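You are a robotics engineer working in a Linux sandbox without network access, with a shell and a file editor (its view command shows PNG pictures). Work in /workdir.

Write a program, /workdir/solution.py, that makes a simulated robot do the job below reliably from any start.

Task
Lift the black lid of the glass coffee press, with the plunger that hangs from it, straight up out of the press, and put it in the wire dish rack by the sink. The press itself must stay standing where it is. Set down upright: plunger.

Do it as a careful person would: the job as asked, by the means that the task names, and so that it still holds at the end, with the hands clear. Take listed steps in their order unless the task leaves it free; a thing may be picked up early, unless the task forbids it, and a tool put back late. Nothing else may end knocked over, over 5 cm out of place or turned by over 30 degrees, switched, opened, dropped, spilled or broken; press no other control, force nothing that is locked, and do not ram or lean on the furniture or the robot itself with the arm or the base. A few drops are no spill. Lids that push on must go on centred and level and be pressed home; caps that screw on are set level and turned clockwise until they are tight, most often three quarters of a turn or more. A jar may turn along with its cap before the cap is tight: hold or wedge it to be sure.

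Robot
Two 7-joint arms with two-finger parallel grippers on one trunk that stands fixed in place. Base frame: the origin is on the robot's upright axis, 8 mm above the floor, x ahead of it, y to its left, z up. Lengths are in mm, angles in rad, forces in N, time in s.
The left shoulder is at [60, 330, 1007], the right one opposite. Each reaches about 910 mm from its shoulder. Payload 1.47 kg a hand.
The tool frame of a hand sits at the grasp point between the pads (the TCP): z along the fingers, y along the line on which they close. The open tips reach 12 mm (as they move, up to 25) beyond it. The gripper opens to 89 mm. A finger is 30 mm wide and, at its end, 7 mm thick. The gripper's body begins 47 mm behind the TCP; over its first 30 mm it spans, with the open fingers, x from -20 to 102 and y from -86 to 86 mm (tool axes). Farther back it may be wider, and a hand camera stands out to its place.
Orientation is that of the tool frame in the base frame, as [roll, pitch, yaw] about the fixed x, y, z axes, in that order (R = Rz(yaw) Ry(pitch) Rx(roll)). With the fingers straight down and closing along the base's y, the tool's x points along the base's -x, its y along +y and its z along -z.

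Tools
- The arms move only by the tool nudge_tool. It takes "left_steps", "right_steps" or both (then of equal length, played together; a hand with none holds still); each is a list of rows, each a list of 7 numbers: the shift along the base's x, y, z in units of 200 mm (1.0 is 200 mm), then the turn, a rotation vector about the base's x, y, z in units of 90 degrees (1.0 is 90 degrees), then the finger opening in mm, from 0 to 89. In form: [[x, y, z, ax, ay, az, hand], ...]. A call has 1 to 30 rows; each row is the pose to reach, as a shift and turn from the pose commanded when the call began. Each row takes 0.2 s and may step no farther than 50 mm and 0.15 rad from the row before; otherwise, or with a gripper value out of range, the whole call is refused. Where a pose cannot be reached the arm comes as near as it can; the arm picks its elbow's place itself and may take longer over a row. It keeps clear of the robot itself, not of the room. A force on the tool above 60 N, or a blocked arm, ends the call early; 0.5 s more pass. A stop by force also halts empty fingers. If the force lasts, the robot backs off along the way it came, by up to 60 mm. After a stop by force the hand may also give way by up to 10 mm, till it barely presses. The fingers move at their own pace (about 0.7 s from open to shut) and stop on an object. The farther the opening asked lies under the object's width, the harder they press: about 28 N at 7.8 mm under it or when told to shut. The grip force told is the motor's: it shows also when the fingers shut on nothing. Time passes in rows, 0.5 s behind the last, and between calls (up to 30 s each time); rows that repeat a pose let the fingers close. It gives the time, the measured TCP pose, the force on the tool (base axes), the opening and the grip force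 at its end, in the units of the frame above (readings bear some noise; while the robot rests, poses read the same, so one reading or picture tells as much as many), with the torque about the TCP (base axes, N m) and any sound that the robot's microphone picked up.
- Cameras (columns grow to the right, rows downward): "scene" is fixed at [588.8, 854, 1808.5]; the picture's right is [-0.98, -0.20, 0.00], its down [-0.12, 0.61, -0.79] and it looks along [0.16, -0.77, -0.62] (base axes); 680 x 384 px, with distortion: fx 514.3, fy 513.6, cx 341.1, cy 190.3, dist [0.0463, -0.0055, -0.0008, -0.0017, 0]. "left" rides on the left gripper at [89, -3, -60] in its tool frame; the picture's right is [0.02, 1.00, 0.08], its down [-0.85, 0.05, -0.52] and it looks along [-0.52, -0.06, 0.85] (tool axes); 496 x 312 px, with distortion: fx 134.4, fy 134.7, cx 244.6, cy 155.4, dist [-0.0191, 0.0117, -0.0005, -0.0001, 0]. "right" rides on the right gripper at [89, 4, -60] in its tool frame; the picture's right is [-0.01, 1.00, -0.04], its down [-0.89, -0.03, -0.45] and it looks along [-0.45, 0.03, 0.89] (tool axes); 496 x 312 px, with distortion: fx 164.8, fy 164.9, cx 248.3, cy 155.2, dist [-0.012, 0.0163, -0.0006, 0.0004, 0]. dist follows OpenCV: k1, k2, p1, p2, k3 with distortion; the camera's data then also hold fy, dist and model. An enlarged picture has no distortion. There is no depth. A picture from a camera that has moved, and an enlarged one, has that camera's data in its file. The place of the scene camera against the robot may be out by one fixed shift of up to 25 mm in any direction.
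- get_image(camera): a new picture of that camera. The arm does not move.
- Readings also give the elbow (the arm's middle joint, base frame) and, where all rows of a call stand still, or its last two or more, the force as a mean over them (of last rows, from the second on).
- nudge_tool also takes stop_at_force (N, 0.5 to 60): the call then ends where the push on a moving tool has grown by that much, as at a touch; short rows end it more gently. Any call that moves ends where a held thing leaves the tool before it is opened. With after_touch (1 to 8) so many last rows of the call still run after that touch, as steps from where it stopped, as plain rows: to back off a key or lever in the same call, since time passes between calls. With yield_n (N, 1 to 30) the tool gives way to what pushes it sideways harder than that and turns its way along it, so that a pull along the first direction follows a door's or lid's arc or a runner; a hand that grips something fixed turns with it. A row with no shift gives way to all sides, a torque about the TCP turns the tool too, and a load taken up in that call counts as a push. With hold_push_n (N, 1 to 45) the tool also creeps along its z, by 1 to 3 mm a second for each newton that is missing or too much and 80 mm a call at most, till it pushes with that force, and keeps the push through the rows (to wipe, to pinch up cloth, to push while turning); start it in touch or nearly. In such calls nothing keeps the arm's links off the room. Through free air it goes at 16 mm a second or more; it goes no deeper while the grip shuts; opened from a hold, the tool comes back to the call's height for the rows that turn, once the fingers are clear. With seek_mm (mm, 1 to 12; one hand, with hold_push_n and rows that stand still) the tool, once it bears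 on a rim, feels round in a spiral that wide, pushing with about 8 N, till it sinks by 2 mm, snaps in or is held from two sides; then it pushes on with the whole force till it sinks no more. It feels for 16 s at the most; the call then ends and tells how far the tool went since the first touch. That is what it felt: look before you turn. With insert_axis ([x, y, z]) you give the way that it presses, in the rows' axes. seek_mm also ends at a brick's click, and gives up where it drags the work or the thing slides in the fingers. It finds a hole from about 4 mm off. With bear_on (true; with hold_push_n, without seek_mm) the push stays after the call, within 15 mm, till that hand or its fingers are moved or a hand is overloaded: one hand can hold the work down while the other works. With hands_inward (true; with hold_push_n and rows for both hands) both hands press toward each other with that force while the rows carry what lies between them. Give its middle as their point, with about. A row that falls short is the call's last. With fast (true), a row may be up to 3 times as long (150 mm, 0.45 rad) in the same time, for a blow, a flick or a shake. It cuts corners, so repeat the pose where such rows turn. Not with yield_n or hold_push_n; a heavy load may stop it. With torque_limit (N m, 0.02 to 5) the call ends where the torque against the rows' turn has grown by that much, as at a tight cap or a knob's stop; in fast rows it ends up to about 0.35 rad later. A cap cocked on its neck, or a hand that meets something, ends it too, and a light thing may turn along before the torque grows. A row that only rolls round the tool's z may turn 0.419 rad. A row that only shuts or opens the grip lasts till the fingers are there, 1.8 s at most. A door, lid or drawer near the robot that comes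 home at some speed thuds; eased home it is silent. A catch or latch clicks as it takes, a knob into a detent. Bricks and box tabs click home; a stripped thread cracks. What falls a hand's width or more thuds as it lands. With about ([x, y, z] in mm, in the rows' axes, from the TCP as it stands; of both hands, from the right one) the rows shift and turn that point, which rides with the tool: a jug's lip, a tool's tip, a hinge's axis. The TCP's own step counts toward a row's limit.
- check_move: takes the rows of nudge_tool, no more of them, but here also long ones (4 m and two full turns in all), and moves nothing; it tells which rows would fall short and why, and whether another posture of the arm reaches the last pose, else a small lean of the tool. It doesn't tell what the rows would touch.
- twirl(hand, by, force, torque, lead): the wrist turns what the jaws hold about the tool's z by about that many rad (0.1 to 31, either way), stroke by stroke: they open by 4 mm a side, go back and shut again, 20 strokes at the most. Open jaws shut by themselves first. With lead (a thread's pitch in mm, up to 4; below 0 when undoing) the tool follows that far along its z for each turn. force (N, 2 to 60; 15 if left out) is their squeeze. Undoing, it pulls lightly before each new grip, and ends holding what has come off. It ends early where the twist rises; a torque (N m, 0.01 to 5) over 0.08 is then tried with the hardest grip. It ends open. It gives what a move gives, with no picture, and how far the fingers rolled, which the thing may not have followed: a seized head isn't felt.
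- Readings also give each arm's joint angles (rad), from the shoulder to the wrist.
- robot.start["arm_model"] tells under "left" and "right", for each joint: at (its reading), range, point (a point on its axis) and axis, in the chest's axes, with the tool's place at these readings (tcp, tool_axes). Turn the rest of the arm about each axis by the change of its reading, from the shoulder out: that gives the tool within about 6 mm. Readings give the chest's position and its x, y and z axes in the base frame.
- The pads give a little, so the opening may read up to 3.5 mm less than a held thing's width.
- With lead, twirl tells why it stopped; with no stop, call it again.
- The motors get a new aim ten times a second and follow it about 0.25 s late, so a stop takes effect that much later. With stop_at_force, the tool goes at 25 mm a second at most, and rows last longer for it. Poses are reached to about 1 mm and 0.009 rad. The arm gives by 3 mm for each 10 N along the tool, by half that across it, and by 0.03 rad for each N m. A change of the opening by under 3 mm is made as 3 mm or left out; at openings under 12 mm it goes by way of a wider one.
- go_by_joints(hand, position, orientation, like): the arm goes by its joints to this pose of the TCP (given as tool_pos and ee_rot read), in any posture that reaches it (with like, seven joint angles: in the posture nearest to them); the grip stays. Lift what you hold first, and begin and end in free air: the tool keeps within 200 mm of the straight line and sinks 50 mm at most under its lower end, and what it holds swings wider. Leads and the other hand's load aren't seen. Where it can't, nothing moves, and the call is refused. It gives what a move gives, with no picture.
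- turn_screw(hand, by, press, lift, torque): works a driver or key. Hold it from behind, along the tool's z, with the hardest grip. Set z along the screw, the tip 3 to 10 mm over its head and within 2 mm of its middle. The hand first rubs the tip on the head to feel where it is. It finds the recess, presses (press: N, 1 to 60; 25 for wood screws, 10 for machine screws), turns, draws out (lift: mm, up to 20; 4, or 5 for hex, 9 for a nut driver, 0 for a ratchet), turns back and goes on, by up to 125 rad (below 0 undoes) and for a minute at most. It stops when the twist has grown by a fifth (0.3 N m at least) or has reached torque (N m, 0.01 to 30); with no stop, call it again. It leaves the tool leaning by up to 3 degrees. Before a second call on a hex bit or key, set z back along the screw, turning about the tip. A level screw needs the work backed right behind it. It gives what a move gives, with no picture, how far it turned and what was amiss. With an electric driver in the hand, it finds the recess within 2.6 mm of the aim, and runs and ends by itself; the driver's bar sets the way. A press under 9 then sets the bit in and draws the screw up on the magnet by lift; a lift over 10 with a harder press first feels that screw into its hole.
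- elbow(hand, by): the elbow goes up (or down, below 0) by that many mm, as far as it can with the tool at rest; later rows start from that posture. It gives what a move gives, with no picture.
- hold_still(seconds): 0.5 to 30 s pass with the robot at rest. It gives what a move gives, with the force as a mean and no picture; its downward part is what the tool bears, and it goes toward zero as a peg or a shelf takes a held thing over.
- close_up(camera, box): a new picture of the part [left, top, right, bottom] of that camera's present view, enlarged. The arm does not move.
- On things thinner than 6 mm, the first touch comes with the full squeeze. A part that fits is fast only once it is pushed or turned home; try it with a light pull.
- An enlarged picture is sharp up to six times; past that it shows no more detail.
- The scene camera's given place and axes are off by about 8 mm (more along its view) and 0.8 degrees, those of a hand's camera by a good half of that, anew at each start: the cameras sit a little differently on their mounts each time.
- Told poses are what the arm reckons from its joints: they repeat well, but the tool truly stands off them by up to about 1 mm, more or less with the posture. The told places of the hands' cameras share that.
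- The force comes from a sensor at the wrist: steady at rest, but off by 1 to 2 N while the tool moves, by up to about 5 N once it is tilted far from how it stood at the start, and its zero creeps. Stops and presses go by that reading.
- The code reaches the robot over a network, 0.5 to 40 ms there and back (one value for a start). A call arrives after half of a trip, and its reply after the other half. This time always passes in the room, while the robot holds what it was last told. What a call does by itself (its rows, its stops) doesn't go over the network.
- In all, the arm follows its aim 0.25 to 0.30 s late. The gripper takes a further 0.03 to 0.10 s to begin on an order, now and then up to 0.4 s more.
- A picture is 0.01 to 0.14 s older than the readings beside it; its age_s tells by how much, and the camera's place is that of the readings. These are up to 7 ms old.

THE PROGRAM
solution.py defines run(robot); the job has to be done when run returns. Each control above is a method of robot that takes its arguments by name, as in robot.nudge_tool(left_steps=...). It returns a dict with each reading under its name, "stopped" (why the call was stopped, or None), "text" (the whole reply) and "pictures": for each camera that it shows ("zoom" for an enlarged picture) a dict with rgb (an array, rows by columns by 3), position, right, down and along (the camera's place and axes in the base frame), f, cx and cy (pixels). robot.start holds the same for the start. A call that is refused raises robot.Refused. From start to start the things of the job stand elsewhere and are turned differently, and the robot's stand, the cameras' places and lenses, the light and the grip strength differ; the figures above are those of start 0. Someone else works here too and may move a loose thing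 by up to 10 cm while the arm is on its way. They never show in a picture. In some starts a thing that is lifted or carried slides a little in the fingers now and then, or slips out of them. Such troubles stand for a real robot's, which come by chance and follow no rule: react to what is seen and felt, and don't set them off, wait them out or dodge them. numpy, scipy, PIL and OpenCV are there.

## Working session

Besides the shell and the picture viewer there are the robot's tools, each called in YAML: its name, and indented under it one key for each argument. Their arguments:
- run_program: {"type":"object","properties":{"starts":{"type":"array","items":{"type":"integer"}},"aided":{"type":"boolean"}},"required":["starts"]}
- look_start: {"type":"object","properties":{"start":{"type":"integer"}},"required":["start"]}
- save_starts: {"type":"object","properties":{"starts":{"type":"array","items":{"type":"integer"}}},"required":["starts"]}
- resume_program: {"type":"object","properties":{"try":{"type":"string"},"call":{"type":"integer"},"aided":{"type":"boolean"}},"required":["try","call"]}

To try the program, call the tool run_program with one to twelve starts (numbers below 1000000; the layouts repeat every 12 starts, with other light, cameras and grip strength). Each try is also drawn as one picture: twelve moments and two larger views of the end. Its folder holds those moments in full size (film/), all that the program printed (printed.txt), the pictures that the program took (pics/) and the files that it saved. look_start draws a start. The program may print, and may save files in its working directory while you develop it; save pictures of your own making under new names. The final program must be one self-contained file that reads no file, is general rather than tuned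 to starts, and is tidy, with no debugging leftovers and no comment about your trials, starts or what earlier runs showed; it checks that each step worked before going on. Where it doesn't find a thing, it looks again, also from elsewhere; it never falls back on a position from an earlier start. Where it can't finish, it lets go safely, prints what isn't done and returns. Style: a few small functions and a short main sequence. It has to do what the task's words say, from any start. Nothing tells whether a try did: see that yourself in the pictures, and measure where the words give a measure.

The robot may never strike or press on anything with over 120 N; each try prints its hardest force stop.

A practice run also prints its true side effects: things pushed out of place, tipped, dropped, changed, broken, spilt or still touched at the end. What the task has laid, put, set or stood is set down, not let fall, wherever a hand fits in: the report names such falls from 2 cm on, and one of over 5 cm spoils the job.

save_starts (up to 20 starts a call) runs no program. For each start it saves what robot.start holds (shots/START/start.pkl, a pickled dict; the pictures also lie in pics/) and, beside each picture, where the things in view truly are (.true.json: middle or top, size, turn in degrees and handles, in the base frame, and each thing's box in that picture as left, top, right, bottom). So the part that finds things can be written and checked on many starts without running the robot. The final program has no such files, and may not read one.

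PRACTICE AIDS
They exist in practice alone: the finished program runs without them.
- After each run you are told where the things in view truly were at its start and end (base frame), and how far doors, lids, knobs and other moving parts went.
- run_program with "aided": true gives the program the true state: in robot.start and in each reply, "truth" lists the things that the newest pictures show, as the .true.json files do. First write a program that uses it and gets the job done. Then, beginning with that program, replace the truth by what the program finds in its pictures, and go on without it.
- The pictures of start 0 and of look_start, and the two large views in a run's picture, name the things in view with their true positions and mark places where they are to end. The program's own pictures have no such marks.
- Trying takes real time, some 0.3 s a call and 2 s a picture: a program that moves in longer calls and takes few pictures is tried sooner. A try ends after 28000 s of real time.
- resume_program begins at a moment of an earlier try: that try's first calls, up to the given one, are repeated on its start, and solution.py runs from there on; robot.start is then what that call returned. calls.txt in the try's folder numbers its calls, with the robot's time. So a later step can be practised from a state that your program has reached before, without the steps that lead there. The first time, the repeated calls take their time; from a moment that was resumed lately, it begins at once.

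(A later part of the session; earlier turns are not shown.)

```bash
cd /workdir; grep -v '   view' runs/011_start2/log.txt | grep -v '^calib\|^lid\|^shares' | tr -s ' ' | cut -c1-190 | sed -n 5,42p; echo; grep -v '   view' runs/011_start109/log.txt | grep -v '^calib\|^lid\|^shares' | tr -s ' ' | cut -c1-130 | sed -n 6,28p
```

```text
rack [ 863.31 -179.03 853.87 0. 0. 0.03 1. ] 0.63
spot False (np.float64(-21.383725053355093), array([ 827.39, -248.27, 1070.61]))
 right t 14.2 [ 646.7 112.2 1091.2] F [-0.5 -0.3 1. ] gap 88.8 0.0 
near [ 737.03 179.48 1080.12 0. 0. 0. 1.01] [0.6 0.78 0.77]
 right t 16.1 [ 732.2 174.9 1069.9] F [-0.6 -0.4 1.1] gap 88.8 0.1 
over [-0.83 -0.68 0. 0. 0. 0. 0. ] [0.77]
 right t 17.7 [ 731.9 174.8 1070. ] F [-0.8 -0.3 1. ] gap 44.8 0.0 
 right t 19.3 [ 731.9 174.8 1070.2] F [-0.7 -0.4 1.1] gap 29.6 28.4 
 right t 21.2 [ 731.9 175.1 1089.2] F [-0.5 -0.4 -0.7] gap 29.6 28.1 
load 1.7
 right t 22.4 [ 731.6 175.1 1140.4] F [-0.7 -0.4 1.2] gap 14.8 0.0 stopped in row 4 (right hand): the held thing left the tool; the commanded pose is now the measured one 
 right t 24.1 [ 731.7 175.3 1140.7] F [-0.3 -0.2 0.9] gap 88.4 0.1 
 right t 25.9 [ 645.2 109.7 1161.8] F [-0.5 -0.3 0.8] gap 88.4 0.2 
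 right t 28.4 [ 504.8 -420.1 1159.7] F [-0.5 -0.5 1.2] gap 88.4 0.1 
rack [ 863.18 -178.24 854.65 0. 0. 0.03 1. ] 0.65
spot False (np.float64(-21.411208766793965), array([ 827.4 , -247.55, 1071.42]))
 right t 36.3 [ 648.4 112.2 1092.3] F [-0.7 -0.4 1.2] gap 88.4 0.1 
near [ 737.06 178.88 1080.86 0. 0. 0. 1.01] [0.64 0.75 0.76]
 right t 38.2 [ 731. 174.2 1070.5] F [-0.5 -0.5 1. ] gap 88.4 0.1 
over [-0.01 -0.34 0. 0. 0. 0. 0. ] [0.78]
 right t 39.9 [ 731.1 174. 1070.2] F [-0.6 -0.4 1. ] gap 44.8 0.1 
 right t 41.2 [ 731. 174. 1070.2] F [-0.6 -0.2 1. ] gap 29.6 27.6 
 right t 43.1 [ 731.7 174.2 1089.4] F [-0.4 -0.4 -0.8] gap 29.6 27.7 
load 1.8
 right t 46.1 [ 731.3 174.3 1243.8] F [-0.6 -0.3 -0.9] gap 29.6 28.0 
 right t 48.4 [ 765.5 21.1 1243.8] F [-0.5 -0.3 -0.6] gap 29.6 27.6 
 right t 51.5 [ 820.5 -248.3 1183. ] F [-0.4 -0.4 0.7] gap 14.8 0.0 stopped in row 13 (right hand): the held thing left the tool; the commanded pose is now the measured one ['heard:thud']
 right t 53.6 [ 820.5 -248.8 1183.1] F [-0.4 -0.7 0.7] gap 88.8 0.1 
 right t 55.4 [ 713.2 -260.7 1204.7] F [-0.2 -0.7 1. ] gap 88.8 0.0 
 right t 57.8 [ 504.6 -419.3 1159.7] F [-0.5 -0.6 0.8] gap 88.8 0.0 
rack [ 863.39 -179.25 855.36 0. 0. 0.03 1. ] 0.64
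 right t 65.4 [ 525.2 -370. 1200.5] F [-0.5 -0.5 0.8] gap 88.8 0.1 
 left t 66.5 [ 524.9 440.1 1099.9] F [ 0.4 -0.4 -0.4] gap 88.8 0.1 
 right t 70.1 [ 524.7 -469.8 1144.4] F [-0.6 -0.5 1.2] gap 88.8 0.1 
 left t 71.6 [ 525. 339.9 1044.9] F [ 0.2 -0.9 -0.1] gap 88.8 0.1 
 right t 76.0 [ 514.9 -331.5 1180.4] F [-0.2 -0.7 1. ] gap 88.8 0.0 
 left t 77.7 [ 514.9 480.3 1080. ] F [ 0.1 -0.8 -0.1] gap 88.8 0.1 
 right t 82.5 [ 515.8 -509.5 1179.9] F [-0.3 -1.1 1. ] gap 88.8 0.1 

spot True (np.float64(-21.31905370581086), array([ 827.87, -122.42, 1147.49]))
 left t 13.9 [ 613. 250.6 1092.7] F [-0.9 1.4 -0.5] gap 88.8 0.1 
near [ 724.25 234.47 1082.52 0. 0. 0. 1.03] [0.54 0.88 0.79]
 left t 15.8 [ 717.8 235.9 1072.9] F [-1.1 1.4 -1. ] gap 88.8 0.0 
over [ 0.84 -0.23 0. 0. 0. 0. 0. ] [0.58]
 left t 17.4 [ 717.6 236. 1072.9] F [-1.2 1.6 -0.8] gap 44.8 0.1 
 left t 18.7 [ 717.6 235.6 1075. ] F [ 1.6 -0.5 0.6] gap 30.0 27.6 
 left t 20.7 [ 717.9 235.6 1092.2] F [-1.2 1.5 -1.7] gap 30.0 28.0 
load 0.9
 left t 23.6 [ 717.4 235.4 1248.5] F [-0.7 1.5 -1.8] gap 30.0 28.1 
 left t 25.9 [ 763.4 82.9 1248.7] F [-1.2 1.3 -1.7] gap 30.0 27.8 
 left t 28.5 [ 822.3 -118.9 1183. ] F [-1.2 1.1 -1.8] gap 30.0 27.6 
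hang [ 1.86 -0.36 2.49 -0. -0. 0. 0. ] -0.16 [0.47]
rack again [ 871.63 -154.08 850.33 0. 0. 0.44 1. ] 0.64
spot True (np.float64(-21.15267982440308), array([ 831.08, -120.17, 1145.2 ]))
 left t 31.4 [ 824.8 -116.2 1180.8] F [-1.3 1. -1.8] gap 30.0 27.8 
 left t 34.6 [ 824.7 -116.1 1138.1] F [-0.8 0.7 -0.6] gap 30.0 28.5 stopped in row 13 (left hand): the force on the tool changed b
lower stopped in row 13 (left hand): the force on the tool changed by as much as was asked; the commanded pose now lies on the row
 left t 36.3 [ 824.6 -116.2 1138.1] F [-1.5 0.9 -0.6] gap 88.8 0.1 
 left t 38.1 [ 731.9 -60.7 1160.3] F [-0.9 1.2 -0.9] gap 88.8 0.0 
 left t 41.0 [ 504.5 389.7 1059.9] F [-1. 0.8 -0.6] gap 88.8 0.0 
rack [ 871.74 -154.69 852.15 0. 0. 0.45 1. ] 0.72
spot False (np.float64(-20.18740833986248), array([ 866.94, -232.46, 1071.32]))
```

View /workdir/runs/011_start2/film.png

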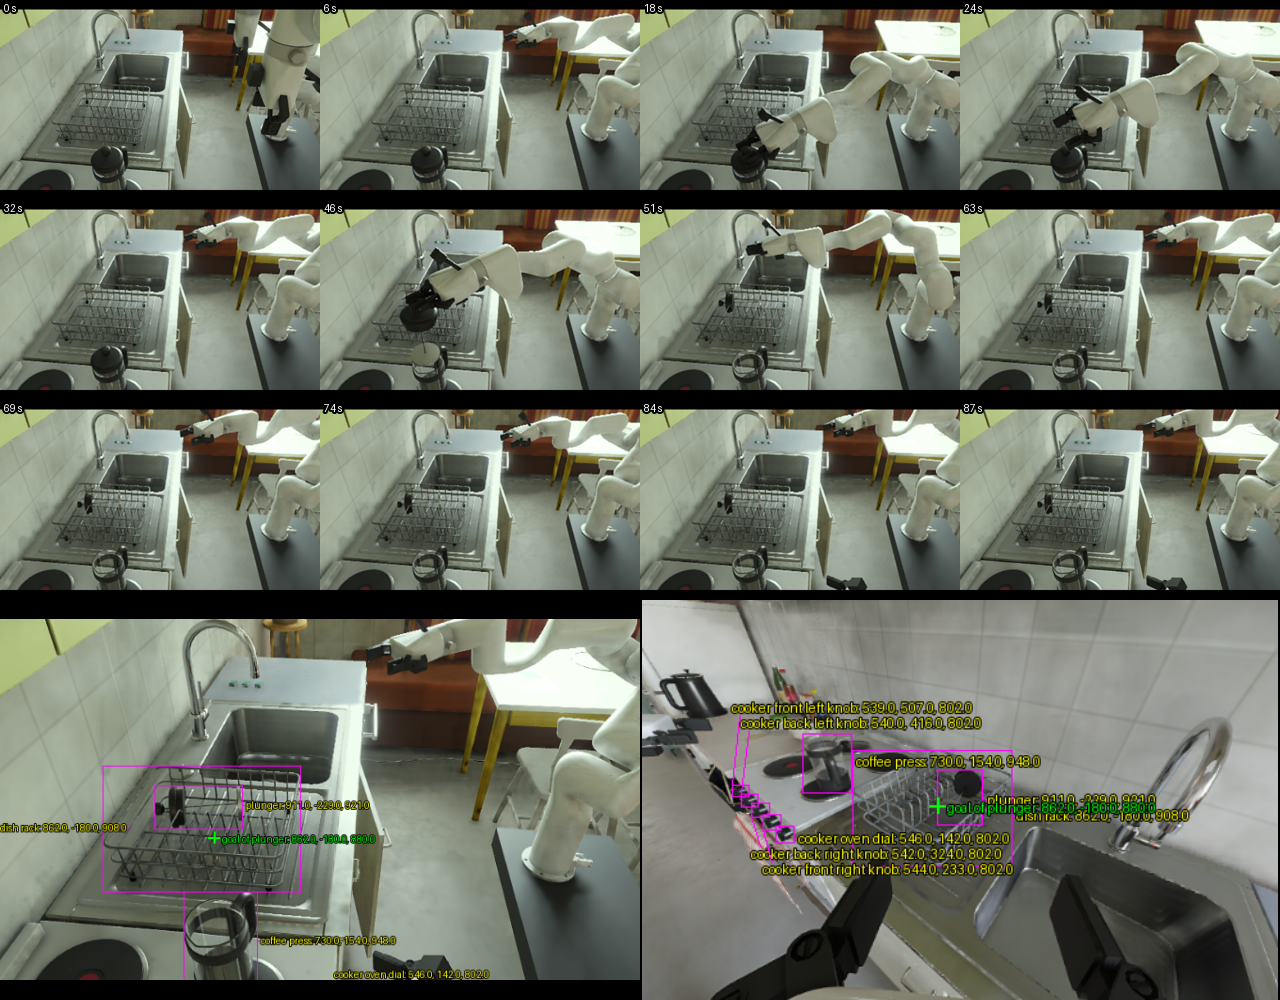

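```bash
cd /workdir && cat -n dev/main.py | sed -n 1,330p
```

```text
     1	"""Lifts the plunger out of the coffee press and stands it in the wire dish rack.
     2	
     3	Both hand cameras find the lid and the rack by fitting models of their shapes. One hand takes
     4	the knob from the side while the other watches; the rack's floor is found by touch.
     5	Lengths are in mm. A pose is [x, y, z, lean about x, lean about y, yaw, scale].
     6	"""
     7	import itertools
     8	
     9	import cv2
    10	import numpy as np
    11	from scipy.optimize import least_squares
    12	from scipy.spatial.transform import Rotation
    13	
    14	UP = np.array([0.0, 0.0, 1.0])
    15	
    16	# The plunger's origin is the top of its knob. Profiles are (depth below it, radius).
    17	KNOB_PROFILE = [(0.8, 5), (2.1, 13.3), (3.6, 14.4), (14.3, 14), (19.7, 4)]
    18	LID_PROFILE = [(31, 2), (33.8, 39), (37.7, 45.4), (48.4, 45.4)]
    19	PLUG_PROFILE = [(48, 41.3), (64, 41.3)]
    20	PLUNGER_HEIGHT, DISC_RADIUS, DEPTH_IN_PRESS = 190, 40, 142
    21	
    22	# The rack's origin is the middle of its footprint, with x along its length.
    23	RACK_FLOOR, RACK_LOOPS, RACK_RIM = 24, 99, 110
    24	RACK_HALF, LOOPS_MIDDLE, LOOPS_HALF = np.array([172, 142]), np.array([-39, 46.5]), np.array([111, 48.5])
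    25	
    26	# The outline of an open finger's tip as the hand's camera sees it, in the tool frame.
    27	FINGER_OUTLINE = [(-16.2, 45.5, -15), (-16.2, 45.5, 12.3), (14.2, 45.5, 12.3), (15.4, 52, 10.4), (15.4, 52, -3)]
    28	UPPER_ARM, FOREARM, WRIST_IN_TOOL = 297.7, 351.1, np.array([-76, 0, -247])
    29	OPEN, SQUEEZE, KNOB_WIDTHS = 89, 15, (23, 36)
    30	GRIP_DIP, GRIP_BELOW_TOP, GRIP_SHORT_OF_AXIS, STAND_OFF = 0.2, 10, 7, 110
    31	
    32	# Where the hands wait and watch the counter from: place, heading and dip.
    33	POSTS = {"left": ([505, 390, 1060], -0.45, 0.1), "right": ([505, -420, 1160], 0.55, 0.15)}
    34	HOB_SIDE, SINK_SIDE = np.array([760, 250, 860]), np.array([800, -180, 860])
    35	# Heights over the counter around which the knob is looked for.
    36	KNOB_HEIGHTS = 222, 290
    37	# Further looks: a shift of the posts and a shift of the area that is searched.
    38	LOOKS = [((0, 0, 0), (0, 0, 0)), ((20, 50, 40), (0, 0, 20)), ((20, -50, -15), (0, 0, -20)),
    39	         ((10, 90, 20), (0, 180, 0)), ((10, -90, 20), (0, -180, 0))]
    40	
    41	
    42	class Setback(Exception):
    43	    """A step did not work; the job is taken up again from a fresh look."""
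    44	
    45	
    46	# Geometry
    47	
    48	def unit(v):
    49	    return v / np.linalg.norm(v, axis=-1, keepdims=True)
    50	
    51	
    52	def grid(*ticks):
    53	    return np.array(list(itertools.product(*ticks)), float)
    54	
    55	
    56	def upright(point, yaw=0.0, scale=1.0):
    57	    return np.r_[point, 0.0, 0.0, yaw, scale]
    58	
    59	
    60	def shifted(pose, by):
    61	    return pose + np.r_[by, 0, 0, 0, 0]
    62	
    63	
    64	def axes_of(pose):
    65	    return Rotation.from_euler("zyx", pose[5:2:-1]).as_matrix()
    66	
    67	
    68	def placed(pose, points):
    69	    return pose[:3] + pose[6] * np.asarray(points, float) @ axes_of(pose).T
    70	
    71	
    72	def aim(heading, dip):
    73	    """Tool axes with the fingers dipping along heading and the camera on top."""
    74	    z = np.array([np.cos(heading) * np.cos(dip), np.sin(heading) * np.cos(dip), -np.sin(dip)])
    75	    y = np.array([np.sin(heading), -np.cos(heading), 0])
    76	    return np.c_[np.cross(y, z), y, z]
    77	
    78	
    79	# Models and their fit to pictures
    80	
    81	class View:
    82	    """An undistorted picture as log brightness, taken from eye by a hand whose TCP was at tool."""
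    83	
    84	    def __init__(self, picture, eye, axes, tool):
    85	        grey = picture["rgb"].mean(axis=2).astype(np.float32)
    86	        self.image = cv2.GaussianBlur(np.log(grey + 8), (0, 0), 0.7)
    87	        self.eye, self.axes, self.tool = eye, axes, tool
    88	        self.f, self.centre = picture["f"], np.array([picture["cx"], picture["cy"]])
    89	
    90	    def project(self, points):
    91	        local = (points - self.eye) @ self.axes.T
    92	        return self.centre + self.f * local[..., :2] / np.maximum(local[..., 2:], 1.0)
    93	
    94	    def pixels_per_mm(self, points):
    95	        return self.f / np.maximum((points - self.eye) @ self.axes[2:].T, 30.0)
    96	
    97	    def sample(self, pixels):
    98	        return cv2.remap(self.image, pixels.astype(np.float32), None, cv2.INTER_LINEAR, borderValue=np.nan)
    99	
   100	
   101	def edge_contrast(view, pixels, normals, pixels_per_mm):
   102	    """How much brighter the picture gets along the normals; 1 is a clear edge."""
   103	    return sum(view.sample(pixels + width * normals) - view.sample(pixels - width * normals)
   104	               for width in (1.2, 1.5 + 1.5 * pixels_per_mm)) / 0.5
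   105	
   106	
   107	def wire_contrast(view, pixels, normals, pixels_per_mm):
   108	    """How much the pixels differ from both of their sides; 1 is a clear wire."""
   109	    width = np.maximum(1.8, 3.2 * pixels_per_mm)
   110	    return ridge(*(view.sample(pixels + k * width * normals) for k in (-1, 0, 1))) / 0.08
   111	
   112	
   113	def ridge(left, middle, right):
   114	    return np.abs(2 * middle - left - right) - np.abs(left - right)
   115	
   116	
   117	class DarkSolid:
   118	    """A model of convex parts that show as one dark outline."""
   119	
   120	    def __init__(self, parts):
   121	        self.parts, self.points, self.contrast = parts, np.vstack(parts), edge_contrast
   122	
   123	    def lines(self, view, pose):
   124	        """Model points on the outline, and its outward normals in the picture."""
   125	        points, normals, outlines = [], [], []
   126	        for part in self.parts:
   127	            flat = view.project(placed(pose, part)).astype(np.float32)
   128	            hull = cv2.convexHull(flat, returnPoints=False)[:, 0]
   129	            ring = np.r_[hull, hull[0]]
   130	            sides = np.diff(flat[ring], axis=0)
   131	            length = np.r_[0, np.cumsum(np.linalg.norm(sides, axis=1))]
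   132	            at = np.interp((np.arange(60) + 0.5) / 60 * length[-1], length, np.arange(len(ring)))
   133	            side = at.astype(int)
   134	            points.append(part[ring[side]] + (at - side)[:, None] * np.diff(part[ring], axis=0)[side])
   135	            normals.append(unit(sides[side, ::-1] * [1, -1]))
   136	            outlines.append(flat[hull])
   137	        points, normals = np.vstack(points), np.vstack(normals)
   138	        outside = view.project(placed(pose, points)) + normals
   139	        free = [all(cv2.pointPolygonTest(o, tuple(p), False) < 0 for o in outlines) for p in outside]
   140	        return points[free], normals[free]
   141	
   142	
   143	class Segments:
   144	    """A model of straight edges or wires."""
   145	
   146	    def __init__(self, ends, spacing, contrast):
   147	        self.ends, self.contrast = np.array(list(ends), float), contrast
   148	        rows = [np.linspace(a, b, int(np.linalg.norm(b - a) / spacing) + 1)[1:-1] for a, b in self.ends]
   149	        self.points = np.vstack(rows)
   150	        self.tangents = np.vstack([np.gradient(row, axis=0) for row in rows])
   151	
   152	    def lines(self, view, pose):
   153	        """Model points on the segments, and their normals in the picture."""
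   154	        here, ahead = (view.project(placed(pose, p)) for p in (self.points, self.points + self.tangents))
   155	        return self.points, unit((ahead - here)[:, ::-1] * [1, -1])
   156	
   157	
   158	def turned(profile):
   159	    angles = np.linspace(0, 2 * np.pi, 48, endpoint=False)
   160	    return np.array([(r * np.cos(a), r * np.sin(a), -depth) for depth, r in profile for a in angles])
   161	
   162	
   163	def finger_edges():
   164	    for outline in (FINGER_OUTLINE, np.multiply(FINGER_OUTLINE[::-1], (1, -1, 1))):
   165	        yield from zip(outline, outline[1:])
   166	
   167	
   168	def rack_wires():
   169	    looped = range(-145, 66, 30)
   170	    for (a, b, z), s in itertools.product([(177, 147, 107), (175.4, 145, 67), (171.5, 141.5, 22)], (-1, 1)):
   171	        yield (-155, s * b, z), (155, s * b, z)
   172	        yield (s * a, -125, z), (s * a, 125, z)
   173	    for y in (-82, -3, 93):
   174	        yield (-170, y, 20), (170, y, 20)
   175	    for x in [*looped, 115, 145]:
   176	        yield (x, -140, 22.5), (x, 140, 22.5)
   177	        yield from (((x, s * 140.5, 22.5), (x, s * 147.5, 107)) for s in (-1, 1))
   178	    for x in looped:
   179	        yield (x + 6, 2, 98), (x + 6, 88, 98)
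   180	        yield from (((x, y, 22.5), (x + 6.5, y, 98)) for y in (-3, 93))
   181	
   182	
   183	LID = DarkSolid([turned(p) for p in (KNOB_PROFILE, LID_PROFILE, PLUG_PROFILE)])
   184	FINGERS = Segments(finger_edges(), 1, edge_contrast)
   185	RACK = Segments(rack_wires(), 14, wire_contrast)
   186	
   187	
   188	def scan(model, view, pose, radius, depths=(0,)):
   189	    """Score and pose of the best match up to radius mm across the view and at depths along it."""
   190	    points, normals = model.lines(view, pose)
   191	    points = placed(pose, points)
   192	    steps = np.linspace(-radius, radius, 2 * min(int(radius / 2) + 1, 12) + 1)
   193	    shifts = grid(steps, steps, depths) @ [*view.axes[:2], unit(pose[:3] - view.eye)]
   194	    contrast = model.contrast(view, view.project(points + shifts[:, None]), normals, view.pixels_per_mm(points))
   195	    scores = np.clip(np.nan_to_num(contrast) / 2, -0.5, 1).mean(axis=1)
   196	    return scores.max(), shifted(pose, shifts[scores.argmax()])
   197	
   198	
   199	def match(model, view, pose, radius):
   200	    """Model points that show up to radius mm across their lines, with their normals, pixels and share."""
   201	    points, normals = model.lines(view, pose)
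   202	    world = placed(pose, points)
   203	    zoom = view.pixels_per_mm(world)
   204	    pixels = view.project(world) + np.linspace(-1, 1, 41)[:, None, None] * (radius * zoom + 1.5) * normals
   205	    contrast = model.contrast(view, pixels, normals, zoom)
   206	    best = np.nan_to_num(contrast).argmax(axis=0), np.arange(len(points))
   207	    found = (contrast[best] > 1) & (best[0] % 40 > 0)
   208	    share = found.sum() / max(np.isfinite(contrast[20]).sum(), len(points) / 2)
   209	    return points[found], normals[found], pixels[best][found], share
   210	
   211	
   212	def fit(model, views, guess, spread, radius=15.0):
   213	    """The pose near guess that fits the views, and the share of the model found in each.
   214	
   215	    spread tells how far each pose entry may plausibly differ. The model may also shift a
   216	    little for each view, since a camera's aim is known to a fraction of a degree.
   217	    """
   218	    slack = np.array([[0.6 + 0.006 * np.linalg.norm(guess[:3] - v.tool)] for v in views])
   219	
   220	    def as_seen(x):
   221	        return [shifted(guess + x[:7] * spread, by) for by in x[7:].reshape(-1, 3) * slack]
   222	
   223	    def errors(x, matches, soft):
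   224	        gaps = np.concatenate([((v.project(placed(pose, points)) - pixels) * normals).sum(axis=1)
   225	                               for v, pose, (points, normals, pixels, _) in zip(views, as_seen(x), matches)])
   226	        return np.r_[np.sign(gaps) * soft * np.sqrt(np.log1p((gaps / soft) ** 2)), x]
   227	
   228	    first = scan(model, views[0], guess, radius, np.linspace(-radius, radius, 7))[1]
   229	    poses = [first] + [scan(model, v, first, radius)[1] for v in views[1:]]
   230	    x = np.zeros(7 + 3 * len(views))
   231	    for reach, soft in ((3.0, 30), (3.0, 5), (2.0, 2), (1.0, 1), (0.5, 1)):
   232	        matches = [match(model, v, pose, reach) for v, pose in zip(views, poses)]
   233	        x = least_squares(errors, x, args=(matches, soft), max_nfev=20).x
   234	        poses = as_seen(x)
   235	    return guess + x[:7] * spread, np.array([match(model, v, pose, 0.3)[3] for v, pose in zip(views, poses)])
   236	
   237	
   238	def score_of(option):
   239	    return option[0]
   240	
   241	
   242	def distinct(model, scored, apart, count):
   243	    """The best few of the scored poses that differ from each other."""
   244	    best = []
   245	    for _, pose in sorted(scored, key=score_of, reverse=True):
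   246	        points = placed(pose, model.points)
   247	        if all(np.abs(points - placed(p, model.points)).max() > apart for p in best):
   248	            best.append(pose)
   249	        if len(best) == count:
   250	            break
   251	    return best
   252	
   253	
   254	def rack_guesses(view, centre, yaws, radius, cell=3.0):
   255	    """Likely poses of the rack around centre, judged by its level wires as seen from above."""
   256	    n, pad = int(radius / cell), int(190 / cell)
   257	    ticks = np.arange(-n - pad, n + pad + 1) * cell
   258	    plane = np.dstack([*np.meshgrid(ticks, ticks), np.zeros((len(ticks),) * 2)])
   259	    level = [((a + b) / 2, tuple(int(e / cell) | 1 for e in (b - a)[:2])) for a, b in RACK.ends if a[2] == b[2]]
   260	    scored = []
   261	    for yaw in yaws:
   262	        frame, layers = upright(centre, yaw), {}
   263	        for z, size in {(middle[2], size) for middle, size in level}:
   264	            top = view.sample(view.project(placed(frame, plane + z * UP)))
   265	            lines = np.nan_to_num(ridge(*(np.roll(top, k, axis=int(size[0] == 1)) for k in (-2, 0, 2))))
   266	            layers[z, size] = cv2.dilate(cv2.boxFilter(np.clip(lines, -0.1, 0.2), -1, size, normalize=False), None)
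   267	        for sign, turn in ((1, 0), (-1, np.pi)):
   268	            score = 0
   269	            for middle, size in level:
   270	                i, j = np.round(pad + sign * middle[:2] / cell).astype(int)
   271	                score = score + layers[middle[2], size][j:j + 2 * n + 1, i:i + 2 * n + 1]
   272	            for _ in range(3):
   273	                _, peak, _, at = cv2.minMaxLoc(score)
   274	                scored.append((peak, upright(placed(frame, [*(np.array(at) - n) * cell, 0]), yaw + turn)))
   275	                cv2.circle(score, at, 6, 0, -1)
   276	    return distinct(RACK, scored, 20, 5)
   277	
   278	
   279	# The hands
   280	
   281	class Hand:
   282	    """An arm with its gripper and camera."""
   283	
   284	    def __init__(self, robot, name):
   285	        self.robot, self.name, self.opening = robot, name, OPEN
   286	        self.side = 1 if name == "left" else -1
   287	        self.shoulder = np.add(robot.start["chest position"], [60, 330 * self.side, 0])
   288	        self.read(robot.start)
   289	        self.frame = robot.start["pictures"][name]
   290	        self.eye = (self.frame["position"] - self.place) @ self.axes
   291	        self.camera_axes = np.array([self.frame[k] for k in ("right", "down", "along")]) @ self.axes
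   292	        self.eye_error, self.finger_share, self.brightest = np.zeros(3), 0.45, 0
   293	        self.calibrate()
   294	
   295	    def read(self, reply):
   296	        self.place, angles, self.force, self.gap = (
   297	            np.array(reply[f"{self.name}_{k}"], float) for k in ("tool_pos", "ee_rot", "force", "finger_gap"))
   298	        self.axes = Rotation.from_euler("xyz", angles).as_matrix()
   299	        return reply.get("stopped")
   300	
   301	    def close_up(self, points, margin):
   302	        """An enlarged picture of points in the tool frame, with margin mm around them."""
   303	        whole = View(self.frame, self.eye, self.camera_axes, np.zeros(3))
   304	        size = np.array(whole.image.shape[::-1])
   305	        pixels, border = whole.project(points), margin * whole.pixels_per_mm(points)
   306	        low, high = np.clip([(pixels - border).min(axis=0), (pixels + border).max(axis=0)], 0, size)
   307	        half = max(*(high - low) / size, 1 / 6) * size / 2
   308	        middle = np.clip((low + high) / 2, half, size - half)
   309	        box = np.r_[middle - half, middle + half].round(2).tolist()
   310	        return self.robot.close_up(camera=self.name, box=box)["pictures"]["zoom"]
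   311	
   312	    def calibrate(self):
   313	        """Finds where the camera sits from the open fingers, which alone are dark in every picture."""
   314	        picture = self.close_up(FINGERS.points, 12)
   315	        self.brightest = np.maximum(self.brightest, picture["rgb"])
   316	        view = View({**picture, "rgb": self.brightest}, self.eye, self.camera_axes, np.zeros(3))
   317	        pose, shares = fit(FINGERS, [view], upright(np.zeros(3)), [6, 6, 6, 0, 0, 0, 0], 18)
   318	        LOG('calib', self.name, pose[:3], shares)
   319	        if shares[0] > self.finger_share:
   320	            self.eye_error, self.finger_share = pose[:3], shares[0]
   321	
   322	    def look(self, points, margin):
   323	        picture = self.close_up((points - self.place) @ self.axes, margin)
   324	        eye = self.place + self.axes @ (self.eye - self.eye_error)
   325	        return View(picture, eye, self.camera_axes @ self.axes.T, self.place)
   326	
   327	    def nudge(self, shift=(0, 0, 0), turn=(0, 0, 0), step=25, rest=1, **limits):
   328	        """Shifts and turns the tool evenly, rests for some rows, and tells if it was stopped."""
   329	        count = int(min(max(np.linalg.norm(shift) / step, np.linalg.norm(turn) / 0.1) + 1, 30 - rest))
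   330	        whole = np.r_[np.divide(shift, 200), np.divide(turn, np.pi / 2)]
```

```bash
cd /workdir && cat -n dev/main.py | sed -n 330,700p; cat dev/debug_tail.py; cat dev/build.sh; cat dev/rep.py
```

```text
   330	        whole = np.r_[np.divide(shift, 200), np.divide(turn, np.pi / 2)]
   331	        rows = [[*(whole * min(k / count, 1)).tolist(), self.opening] for k in range(1, count + rest + 1)]
   332	        return self.read(self.robot.nudge_tool(**{f"{self.name}_steps": rows}, **limits))
   333	
   334	    def head_for(self, place, axes):
   335	        self.nudge(place - self.place, Rotation.from_matrix(axes @ self.axes.T).as_rotvec())
   336	
   337	    def move(self, place, axes):
   338	        self.head_for(place, axes)
   339	        self.check_arrival(place)
   340	
   341	    def swing(self, place, axes):
   342	        """Goes by the joints, into the posture nearest to a plain arm with its elbow up."""
   343	        wrist = place + axes @ WRIST_IN_TOOL - self.shoulder
   344	        span = min(np.linalg.norm(wrist), UPPER_ARM + FOREARM - 1)
   345	        bend = np.arccos((span ** 2 - UPPER_ARM ** 2 - FOREARM ** 2) / (2 * UPPER_ARM * FOREARM))
   346	        lean = np.arccos(unit(wrist)[2]) - np.arctan2(FOREARM * np.sin(bend), UPPER_ARM + FOREARM * np.cos(bend))
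   347	        shoulder, elbow = lean - 0.177, bend + 0.4
   348	        like = np.r_[-self.side * np.arctan2(wrist[1], wrist[0]), shoulder, 0, elbow, 0,
   349	                     np.arccos(axes[2, 2]) - shoulder - elbow, 0]
   350	        self.read(self.robot.go_by_joints(hand=self.name, position=place.tolist(), like=like.tolist(),
   351	                                          orientation=Rotation.from_matrix(axes).as_euler("xyz").tolist()))
   352	        self.check_arrival(place)
   353	
   354	    def check_arrival(self, place):
   355	        if np.linalg.norm(self.place - place) > 5:
   356	            raise Setback(f"the {self.name} hand did not get where it was sent")
   357	
   358	    def set_opening(self, opening):
   359	        self.opening = opening
   360	        self.nudge(rest=2)
   361	
   362	    def go_to_post(self, shift=(0, 0, 0)):
   363	        place, heading, dip = POSTS[self.name]
   364	        if np.linalg.norm(np.add(place, shift) - self.place) > 5:
   365	            self.swing(np.add(place, shift), aim(heading, dip))
   366	            self.calibrate()
   367	
   368	    def grip_pose(self, knob, dip=GRIP_DIP):
   369	        """The tool's place and axes when it holds the knob whose top is at that point."""
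   370	        heading = np.arctan2(*(knob - self.shoulder)[1::-1])
   371	        return knob - aim(heading, 0) @ [GRIP_BELOW_TOP, 0, GRIP_SHORT_OF_AXIS], aim(heading, dip)
   372	
   373	    def reaches(self, knob):
   374	        place, axes = self.grip_pose(knob)
   375	        return np.linalg.norm(place + axes @ WRIST_IN_TOOL - self.shoulder) < UPPER_ARM + FOREARM - 3
   376	
   377	    def holds_knob(self):
   378	        return self.opening == SQUEEZE and KNOB_WIDTHS[0] < self.gap < KNOB_WIDTHS[1]
   379	
   380	    def check_hold(self):
   381	        if not self.holds_knob():
   382	            raise Setback("the knob is not between the fingers")
   383	
   384	    def withdraw(self):
   385	        self.set_opening(OPEN)
   386	        self.nudge(-STAND_OFF * self.axes[:, 2])
   387	
   388	
   389	# Finding things
   390	
   391	def fit_rack(hands, guesses):
   392	    """For each guess, the share of the wires that both hands see and the fitted pose."""
   393	    views = [hand.look(placed(guesses[0], RACK.points), 35) for hand in hands]
   394	    fits = [fit(RACK, views, guess, [20, 20, 20, 0, 0, 0.1, 0.005]) for guess in guesses]
   395	    LOG('shares', *[f[1] for f in fits])
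   396	    return [(shares.mean(), pose) for pose, shares in fits]
   397	
   398	
   399	def find_rack(left, right):
   400	    for post_shift, area_shift in LOOKS:
   401	        right.go_to_post(post_shift)
   402	        left.go_to_post(post_shift)
   403	        centre = SINK_SIDE + area_shift
   404	        wide = right.look(centre + turned([(0, 260), (-RACK_RIM, 260)]), 0)
   405	        guesses = rack_guesses(wide, centre, np.radians(np.arange(0, 180, 2)), 230)
   406	        share, rack = max(fit_rack([right, left], guesses), key=score_of)
   407	        LOG('rack', rack, share)
   408	        if share > 0.57:
   409	            return rack
   410	    raise Setback("the dish rack was not found")
   411	
   412	
   413	def follow_rack(watcher, hand, rack):
   414	    """The rack's pose now, in case it has been moved."""
   415	    wide = watcher.look(placed(rack, RACK.points), 80)
   416	    guesses = rack_guesses(wide, rack[:3], rack[5] + np.radians(np.arange(-30, 31, 2)), 130)
   417	    *others, (share, kept) = fit_rack([watcher, hand], [*guesses, rack])
   418	    share, seen = max([*others, (share + 0.03, kept)], key=score_of)
   419	    LOG('rack again', seen, share)
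   420	    return seen if share > 0.45 else rack
   421	
   422	
   423	def find_plunger(left, right, rack, rack_first):
   424	    """The pose of the standing plunger, and the views that show it."""
   425	    sides = [(left, right, HOB_SIDE), (right, left, rack)][::-1 if rack_first else 1]
   426	    for (post_shift, area_shift), (hand, other, centre) in itertools.product(LOOKS, sides):
   427	        right.go_to_post(post_shift)
   428	        left.go_to_post(post_shift)
   429	        knobs = [*centre[:2], rack[2]] + grid(range(-160, 161, 40), range(-160, 161, 40), KNOB_HEIGHTS) + area_shift
   430	        wide = hand.look(knobs, 0)
   431	        for guess in distinct(LID, [scan(LID, wide, upright(knob), 30) for knob in knobs], 45, 2):
   432	            views = [h.look(placed(guess, LID.points), 30) for h in (hand, other)]
   433	            plunger, shares = fit(LID, views, guess, [20, 20, 20, 0.03, 0.03, 0, 0.05], 35)
   434	            LOG('lid', hand.name, guess[:3], plunger, shares)
   435	            if shares.min() > 0.4 and shares.mean() > 0.53:
   436	                return plunger, views
   437	    raise Setback("the plunger was not found standing")
   438	
   439	
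   440	def lean_in_hand(hand, watcher, guess):
   441	    """How far the held plunger's top leans away from the arm, as the other hand sees it."""
   442	    seen, shares = fit(LID, [watcher.look(placed(guess, LID.points), 35)], guess, [6, 6, 12, 0.06, 0.06, 0, 0], 22)
   443	    lean = axes_of(seen)[:, 2] @ np.cross(UP, hand.axes[:, 1])
   444	    LOG('hang', seen - guess, np.degrees(lean), shares)
   445	    return lean if shares[0] > 0.25 and abs(lean) > 0.025 else 0.0
   446	
   447	
   448	def foot_in(rack, plunger):
   449	    """The plunger's foot in the rack's frame."""
   450	    return (placed(plunger, -PLUNGER_HEIGHT * UP) - rack[:3]) @ axes_of(rack)
   451	
   452	
   453	def is_over(rack, plunger):
   454	    return (np.abs(foot_in(rack, plunger)[:2]) < RACK_HALF).all()
   455	
   456	
   457	def stands_in(rack, plunger):
   458	    return is_over(rack, plunger) and foot_in(rack, plunger)[2] < RACK_FLOOR + 30 and np.hypot(*plunger[3:5]) < 0.1
   459	
   460	
   461	# Planning
   462	
   463	def above_rim(rack, plunger, spot):
   464	    """Where the knob's top is when the plunger hangs over spot, clear of the rack."""
   465	    return np.r_[spot[:2], rack[2] + RACK_RIM + PLUNGER_HEIGHT * plunger[6] + 35]
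   466	
   467	
   468	def lifted_clear(rack, plunger):
   469	    """Where the knob's top is when the plunger has been lifted out of the press or the rack."""
   470	    if is_over(rack, plunger):
   471	        return above_rim(rack, plunger, plunger)
   472	    return plunger[:3] + (DEPTH_IN_PRESS * plunger[6] + 30) * UP
   473	
   474	
   475	def free_spots(hand, rack, plunger, press, on_loops):
   476	    """Places for the knob's top where this hand can stand the plunger, each with its merit."""
   477	    spots = grid(range(-130, 131, 4), range(-100, 101, 4))
   478	    beyond_loops = (np.abs(spots - LOOPS_MIDDLE) - LOOPS_HALF).max(axis=1)
   479	    within_walls = (RACK_HALF - np.abs(spots)).min(axis=1)
   480	    room = np.minimum(10 - beyond_loops if on_loops else beyond_loops, within_walls) - DISC_RADIUS * plunger[6]
   481	    height = (RACK_LOOPS if on_loops else RACK_FLOOR) + PLUNGER_HEIGHT * plunger[6]
   482	    knobs = placed(rack, np.c_[spots, np.full(len(spots), height)])
   483	    arm = (knobs - hand.shoulder)[:, :2]
   484	    beside_press = np.abs(unit(arm)[:, ::-1] * [1, -1] @ (press - hand.shoulder)[:2])
   485	    merit = np.minimum(room, 22) - 0.02 * np.linalg.norm(spots, axis=1) - 0.01 * np.linalg.norm(arm, axis=1)
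   486	    return [(merit[i], knobs[i]) for i in np.flatnonzero((room > 4) & (beside_press > 170))
   487	            if hand.reaches(above_rim(rack, plunger, knobs[i]))]
   488	
   489	
   490	def choose_spot(hands, rack, plunger, press):
   491	    """A hand and its spot on the rack's floor; else one on the plate loops, for the other hand to go on from."""
   492	    for on_loops in (False, True):
   493	        options = [(merit - 0.04 * np.linalg.norm(plunger[:3] - hand.shoulder), hand, spot)
   494	                   for hand in hands for merit, spot in free_spots(hand, rack, plunger, press, on_loops)]
   495	        if options:
   496	            LOG('spot', on_loops, max(options, key=score_of)[::2])
   497	            return max(options, key=score_of)[1:]
   498	    raise Setback("no hand reaches both the plunger and a free place in the rack")
   499	
   500	
   501	# The steps
   502	
   503	def approach(hand, plunger, views):
   504	    """Brings the open fingers round the knob, looking again on the way. Returns the plunger's refined pose."""
   505	    place, axes = hand.grip_pose(plunger[:3])
   506	    hand.swing(place - STAND_OFF * axes[:, 2], axes)
   507	    near = hand.look(placed(plunger, LID.points), 25)
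   508	    plunger, shares = fit(LID, [near, *views], upright(plunger[:3], 0, plunger[6]), [20, 20, 20, 0, 0, 0, 0.03], 10)
   509	    LOG('near', plunger, shares)
   510	    if shares[0] < 0.3:
   511	        raise Setback("the plunger is no longer where it was seen")
   512	    hand.move(*hand.grip_pose(plunger[:3]))
   513	    seen, shares = fit(LID, [hand.look(placed(plunger, LID.points), 15)], plunger, [20, 20, 0, 0, 0, 0, 0], 5)
   514	    LOG('over', seen - plunger, shares)
   515	    if shares[0] < 0.15 or np.linalg.norm(seen - plunger) > 7:
   516	        raise Setback("the plunger is no longer where it was seen")
   517	    return plunger
   518	
   519	
   520	def pick_up(hand, rack, plunger):
   521	    """Grips the knob and lifts it straight up, weighing on the way so that the press is not taken along."""
   522	    top = hand.place[2] + lifted_clear(rack, plunger)[2] - plunger[2]
   523	    hand.set_opening(45)
   524	    unloaded = hand.force[2]
   525	    hand.set_opening(SQUEEZE)
   526	    hand.check_hold()
   527	    hand.nudge(19 * UP, step=5, rest=3)
   528	    LOG('load', unloaded - hand.force[2])
   529	    hand.check_hold()
   530	    if unloaded - hand.force[2] > 3.5:
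   531	        raise Setback("more than the plunger hangs on the knob")
   532	    hand.nudge((top - hand.place[2]) * UP, step=15)
   533	    hand.check_arrival([*hand.place[:2], top])
   534	    hand.check_hold()
   535	
   536	
   537	def hover(hand, knob, press, dip):
   538	    """Carries the knob to that point, keeping its height until the press and its handle are passed."""
   539	    if np.linalg.norm((hand.place - press)[:2]) < 100:
   540	        way = (knob - press)[:2]
   541	        past = press[:2] + way * min(1, 160 / np.linalg.norm(way))
   542	        hand.move(*hand.grip_pose(np.r_[past, hand.place[2] + GRIP_BELOW_TOP], dip))
   543	    hand.move(*hand.grip_pose(knob, dip))
   544	    hand.check_hold()
   545	
   546	
   547	def lower(hand, spot):
   548	    """Goes down to a light touch and tells if it came at the height of spot."""
   549	    height = spot[2] - GRIP_BELOW_TOP
   550	    touched = hand.nudge((height - 18 - hand.place[2]) * UP, step=4, rest=0, stop_at_force=2)
   551	    LOG('lower', touched, hand.place[2] - height)
   552	    return touched and hand.place[2] < height + 35
   553	
   554	
   555	def set_down(hand, watcher, rack, plunger, press, spot):
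   556	    """Stands the plunger in the rack. Where its foot catches on a wire, tries again a little aside."""
   557	    dip = GRIP_DIP
   558	    for aside in (0, 0, 7, -7, 14, -14):
   559	        hover(hand, above_rim(rack, plunger, spot), press, dip)
   560	        dip -= lean_in_hand(hand, watcher, upright(above_rim(rack, plunger, spot), 0, plunger[6]))
   561	        rack = follow_rack(watcher, hand, rack)
   562	        spot = choose_spot([hand], rack, plunger, press)[1] + axes_of(rack) @ [aside, -aside, 0]
   563	        hover(hand, above_rim(rack, plunger, spot), press, dip)
   564	        if lower(hand, spot):
   565	            return
   566	        hand.check_hold()
   567	    raise Setback("the plunger found no footing in the rack")
   568	
   569	
   570	def put_back(hand, rack, plunger):
   571	    """Returns the held plunger to where it was taken from."""
   572	    if np.linalg.norm((hand.place - plunger[:3])[:2]) > 20:
   573	        place, axes = hand.grip_pose(lifted_clear(rack, plunger))
   574	        hand.nudge((place[2] - hand.place[2]) * UP)
   575	        hand.head_for(place, axes)
   576	    lower(hand, plunger)
   577	
   578	
   579	def transfer(hands, rack, plunger, views, press):
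   580	    """One go at moving the plunger into the rack. It ends with an empty hand and tells if the plunger got there."""
   581	    able = [hand for hand in hands if hand.reaches(lifted_clear(rack, plunger))]
   582	    hand, spot = choose_spot(able, rack, plunger, press)
   583	    try:
   584	        plunger = approach(hand, plunger, views)
   585	        pick_up(hand, rack, plunger)
   586	        set_down(hand, hands[hand is hands[0]], rack, plunger, press, spot)
   587	        return True
   588	    except (Setback, hand.robot.Refused) as trouble:
   589	        print(f"Starting over: {trouble}.")
   590	        if hand.holds_knob():
   591	            put_back(hand, rack, plunger)
   592	        return False
   593	    finally:
   594	        hand.withdraw()
   595	
   596	
   597	def run(robot):
   598	    try:
   599	        hands = Hand(robot, "left"), Hand(robot, "right")
   600	        rack = find_rack(*hands)
   601	        plunger, views = find_plunger(*hands, rack, rack_first=False)
   602	        press = plunger[:3]
   603	        for _ in range(5):
   604	            if not is_over(rack, plunger):
   605	                press = plunger[:3]
   606	            arrived = transfer(hands, rack, plunger, views, press)
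   607	            rack = find_rack(*hands)
   608	            plunger, views = find_plunger(*hands, rack, rack_first=arrived)
   609	            if stands_in(rack, plunger):
   610	                print("Done: the plunger stands upright in the dish rack.")
   611	                return
   612	        raise Setback("every attempt failed")
   613	    except (Setback, robot.Refused) as trouble:
   614	        print(f"Not done: the plunger was not seen standing in the dish rack; {trouble}.")


# ---- development wrapper ----
import pickle as _pickle
_log = open('log.txt', 'w'); _views = []
def LOG(*a):
    with np.printoptions(precision=2, suppress=True, linewidth=200):
        _log.write(' '.join(str(round(float(x), 2)) if isinstance(x, float) else str(x) for x in a) + '\n'); _log.flush()
_read, _look, _run = Hand.read, Hand.look, run
def _read2(s, r):
    o = _read(s, r)
    LOG('   ', s.name, 't', r['t'], s.place, 'F', s.force, 'gap', s.gap, r[s.name + '_grip_force'], o or '', [k + ':' + str(r[k]) for k in r if 'reach' in k or 'sound' in k or 'hear' in k] or '')
    return o
def _look2(s, p, m):
    v = _look(s, p, m); _views.append(dict(vars(v), image=v.image.astype(np.float16), name=s.name)); LOG('    view', len(_views) - 1, s.name); return v
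Hand.read, Hand.look = _read2, _look2
def run(robot):
    try: _run(robot)
    finally: _pickle.dump(_views, open('views.pkl', 'wb'))
#!/bin/bash
cd /workdir
if [ "$1" = final ]; then grep -v '^ *LOG(' dev/main.py > solution.py; else cat dev/main.py dev/debug_tail.py $2 > solution.py; fi
python3 -m py_compile solution.py && wc -l solution.py
import sys,re,glob;sys.path.insert(0,'dev')
import numpy as np
from kin import truth
def nums(l): return np.array([float(x) for x in re.findall(r'-?\d+\.?\d*(?:e-?\d+)?',l)])
def f(v): return ','.join('%d'%round(x) for x in np.atleast_1d(v))
E={}
for d in sorted([x for a in sys.argv[1:] for x in glob.glob(f'runs/{a}_*')],key=lambda d:int(d.split('start')[1])):
    s=int(d.split('start')[1]);T=truth(s%12);r=T['dish rack'];p=T['plunger']
    rt=np.r_[r['centre'][:2],r['foot_top_z'][0]];pt=np.r_[p['centre'][:2],p['foot_top_z'][1]]
    out=[f'{s}({s%12})'];cal=[];gaps=[]
    for l in open(d+'/log.txt'):
        n=nums(l);k=l.split(' ')[0]
        if k=='calib': cal.append(n[-1])
        if k=='rack':
            tag='R2' if 'again' in l else 'R';out.append(f'{tag} {f(n[:3]-rt)} ({f(n[7:]*100)})');E.setdefault(tag,[]).append(n[:3]-rt)
        if k=='lid': out.append(f'L({f(n[10:]*100)})')
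        if k=='near': out.append(f'N {f(n[:3]-pt)} ({f(n[7]*100)})');E.setdefault('N',[]).append(n[:3]-pt)
        if k=='over': out.append(f'O {f(n[:2])} ({f(n[7]*100)})')
        if k=='load': out.append(f'W {n[0]}')
        if k=='hang': out.append(f'H {f(n[2])} {n[7]:.1f}d ({f(n[8]*100)})')
        if k=='lower': out.append(f'D {"" if "stop" in l else "none "}{n[-1]:.0f}')
    print(*out,'c',f(min(cal)*100))
for k,v in E.items(): print(k,np.mean(v,0).round(1),np.std(v,0).round(1))
```

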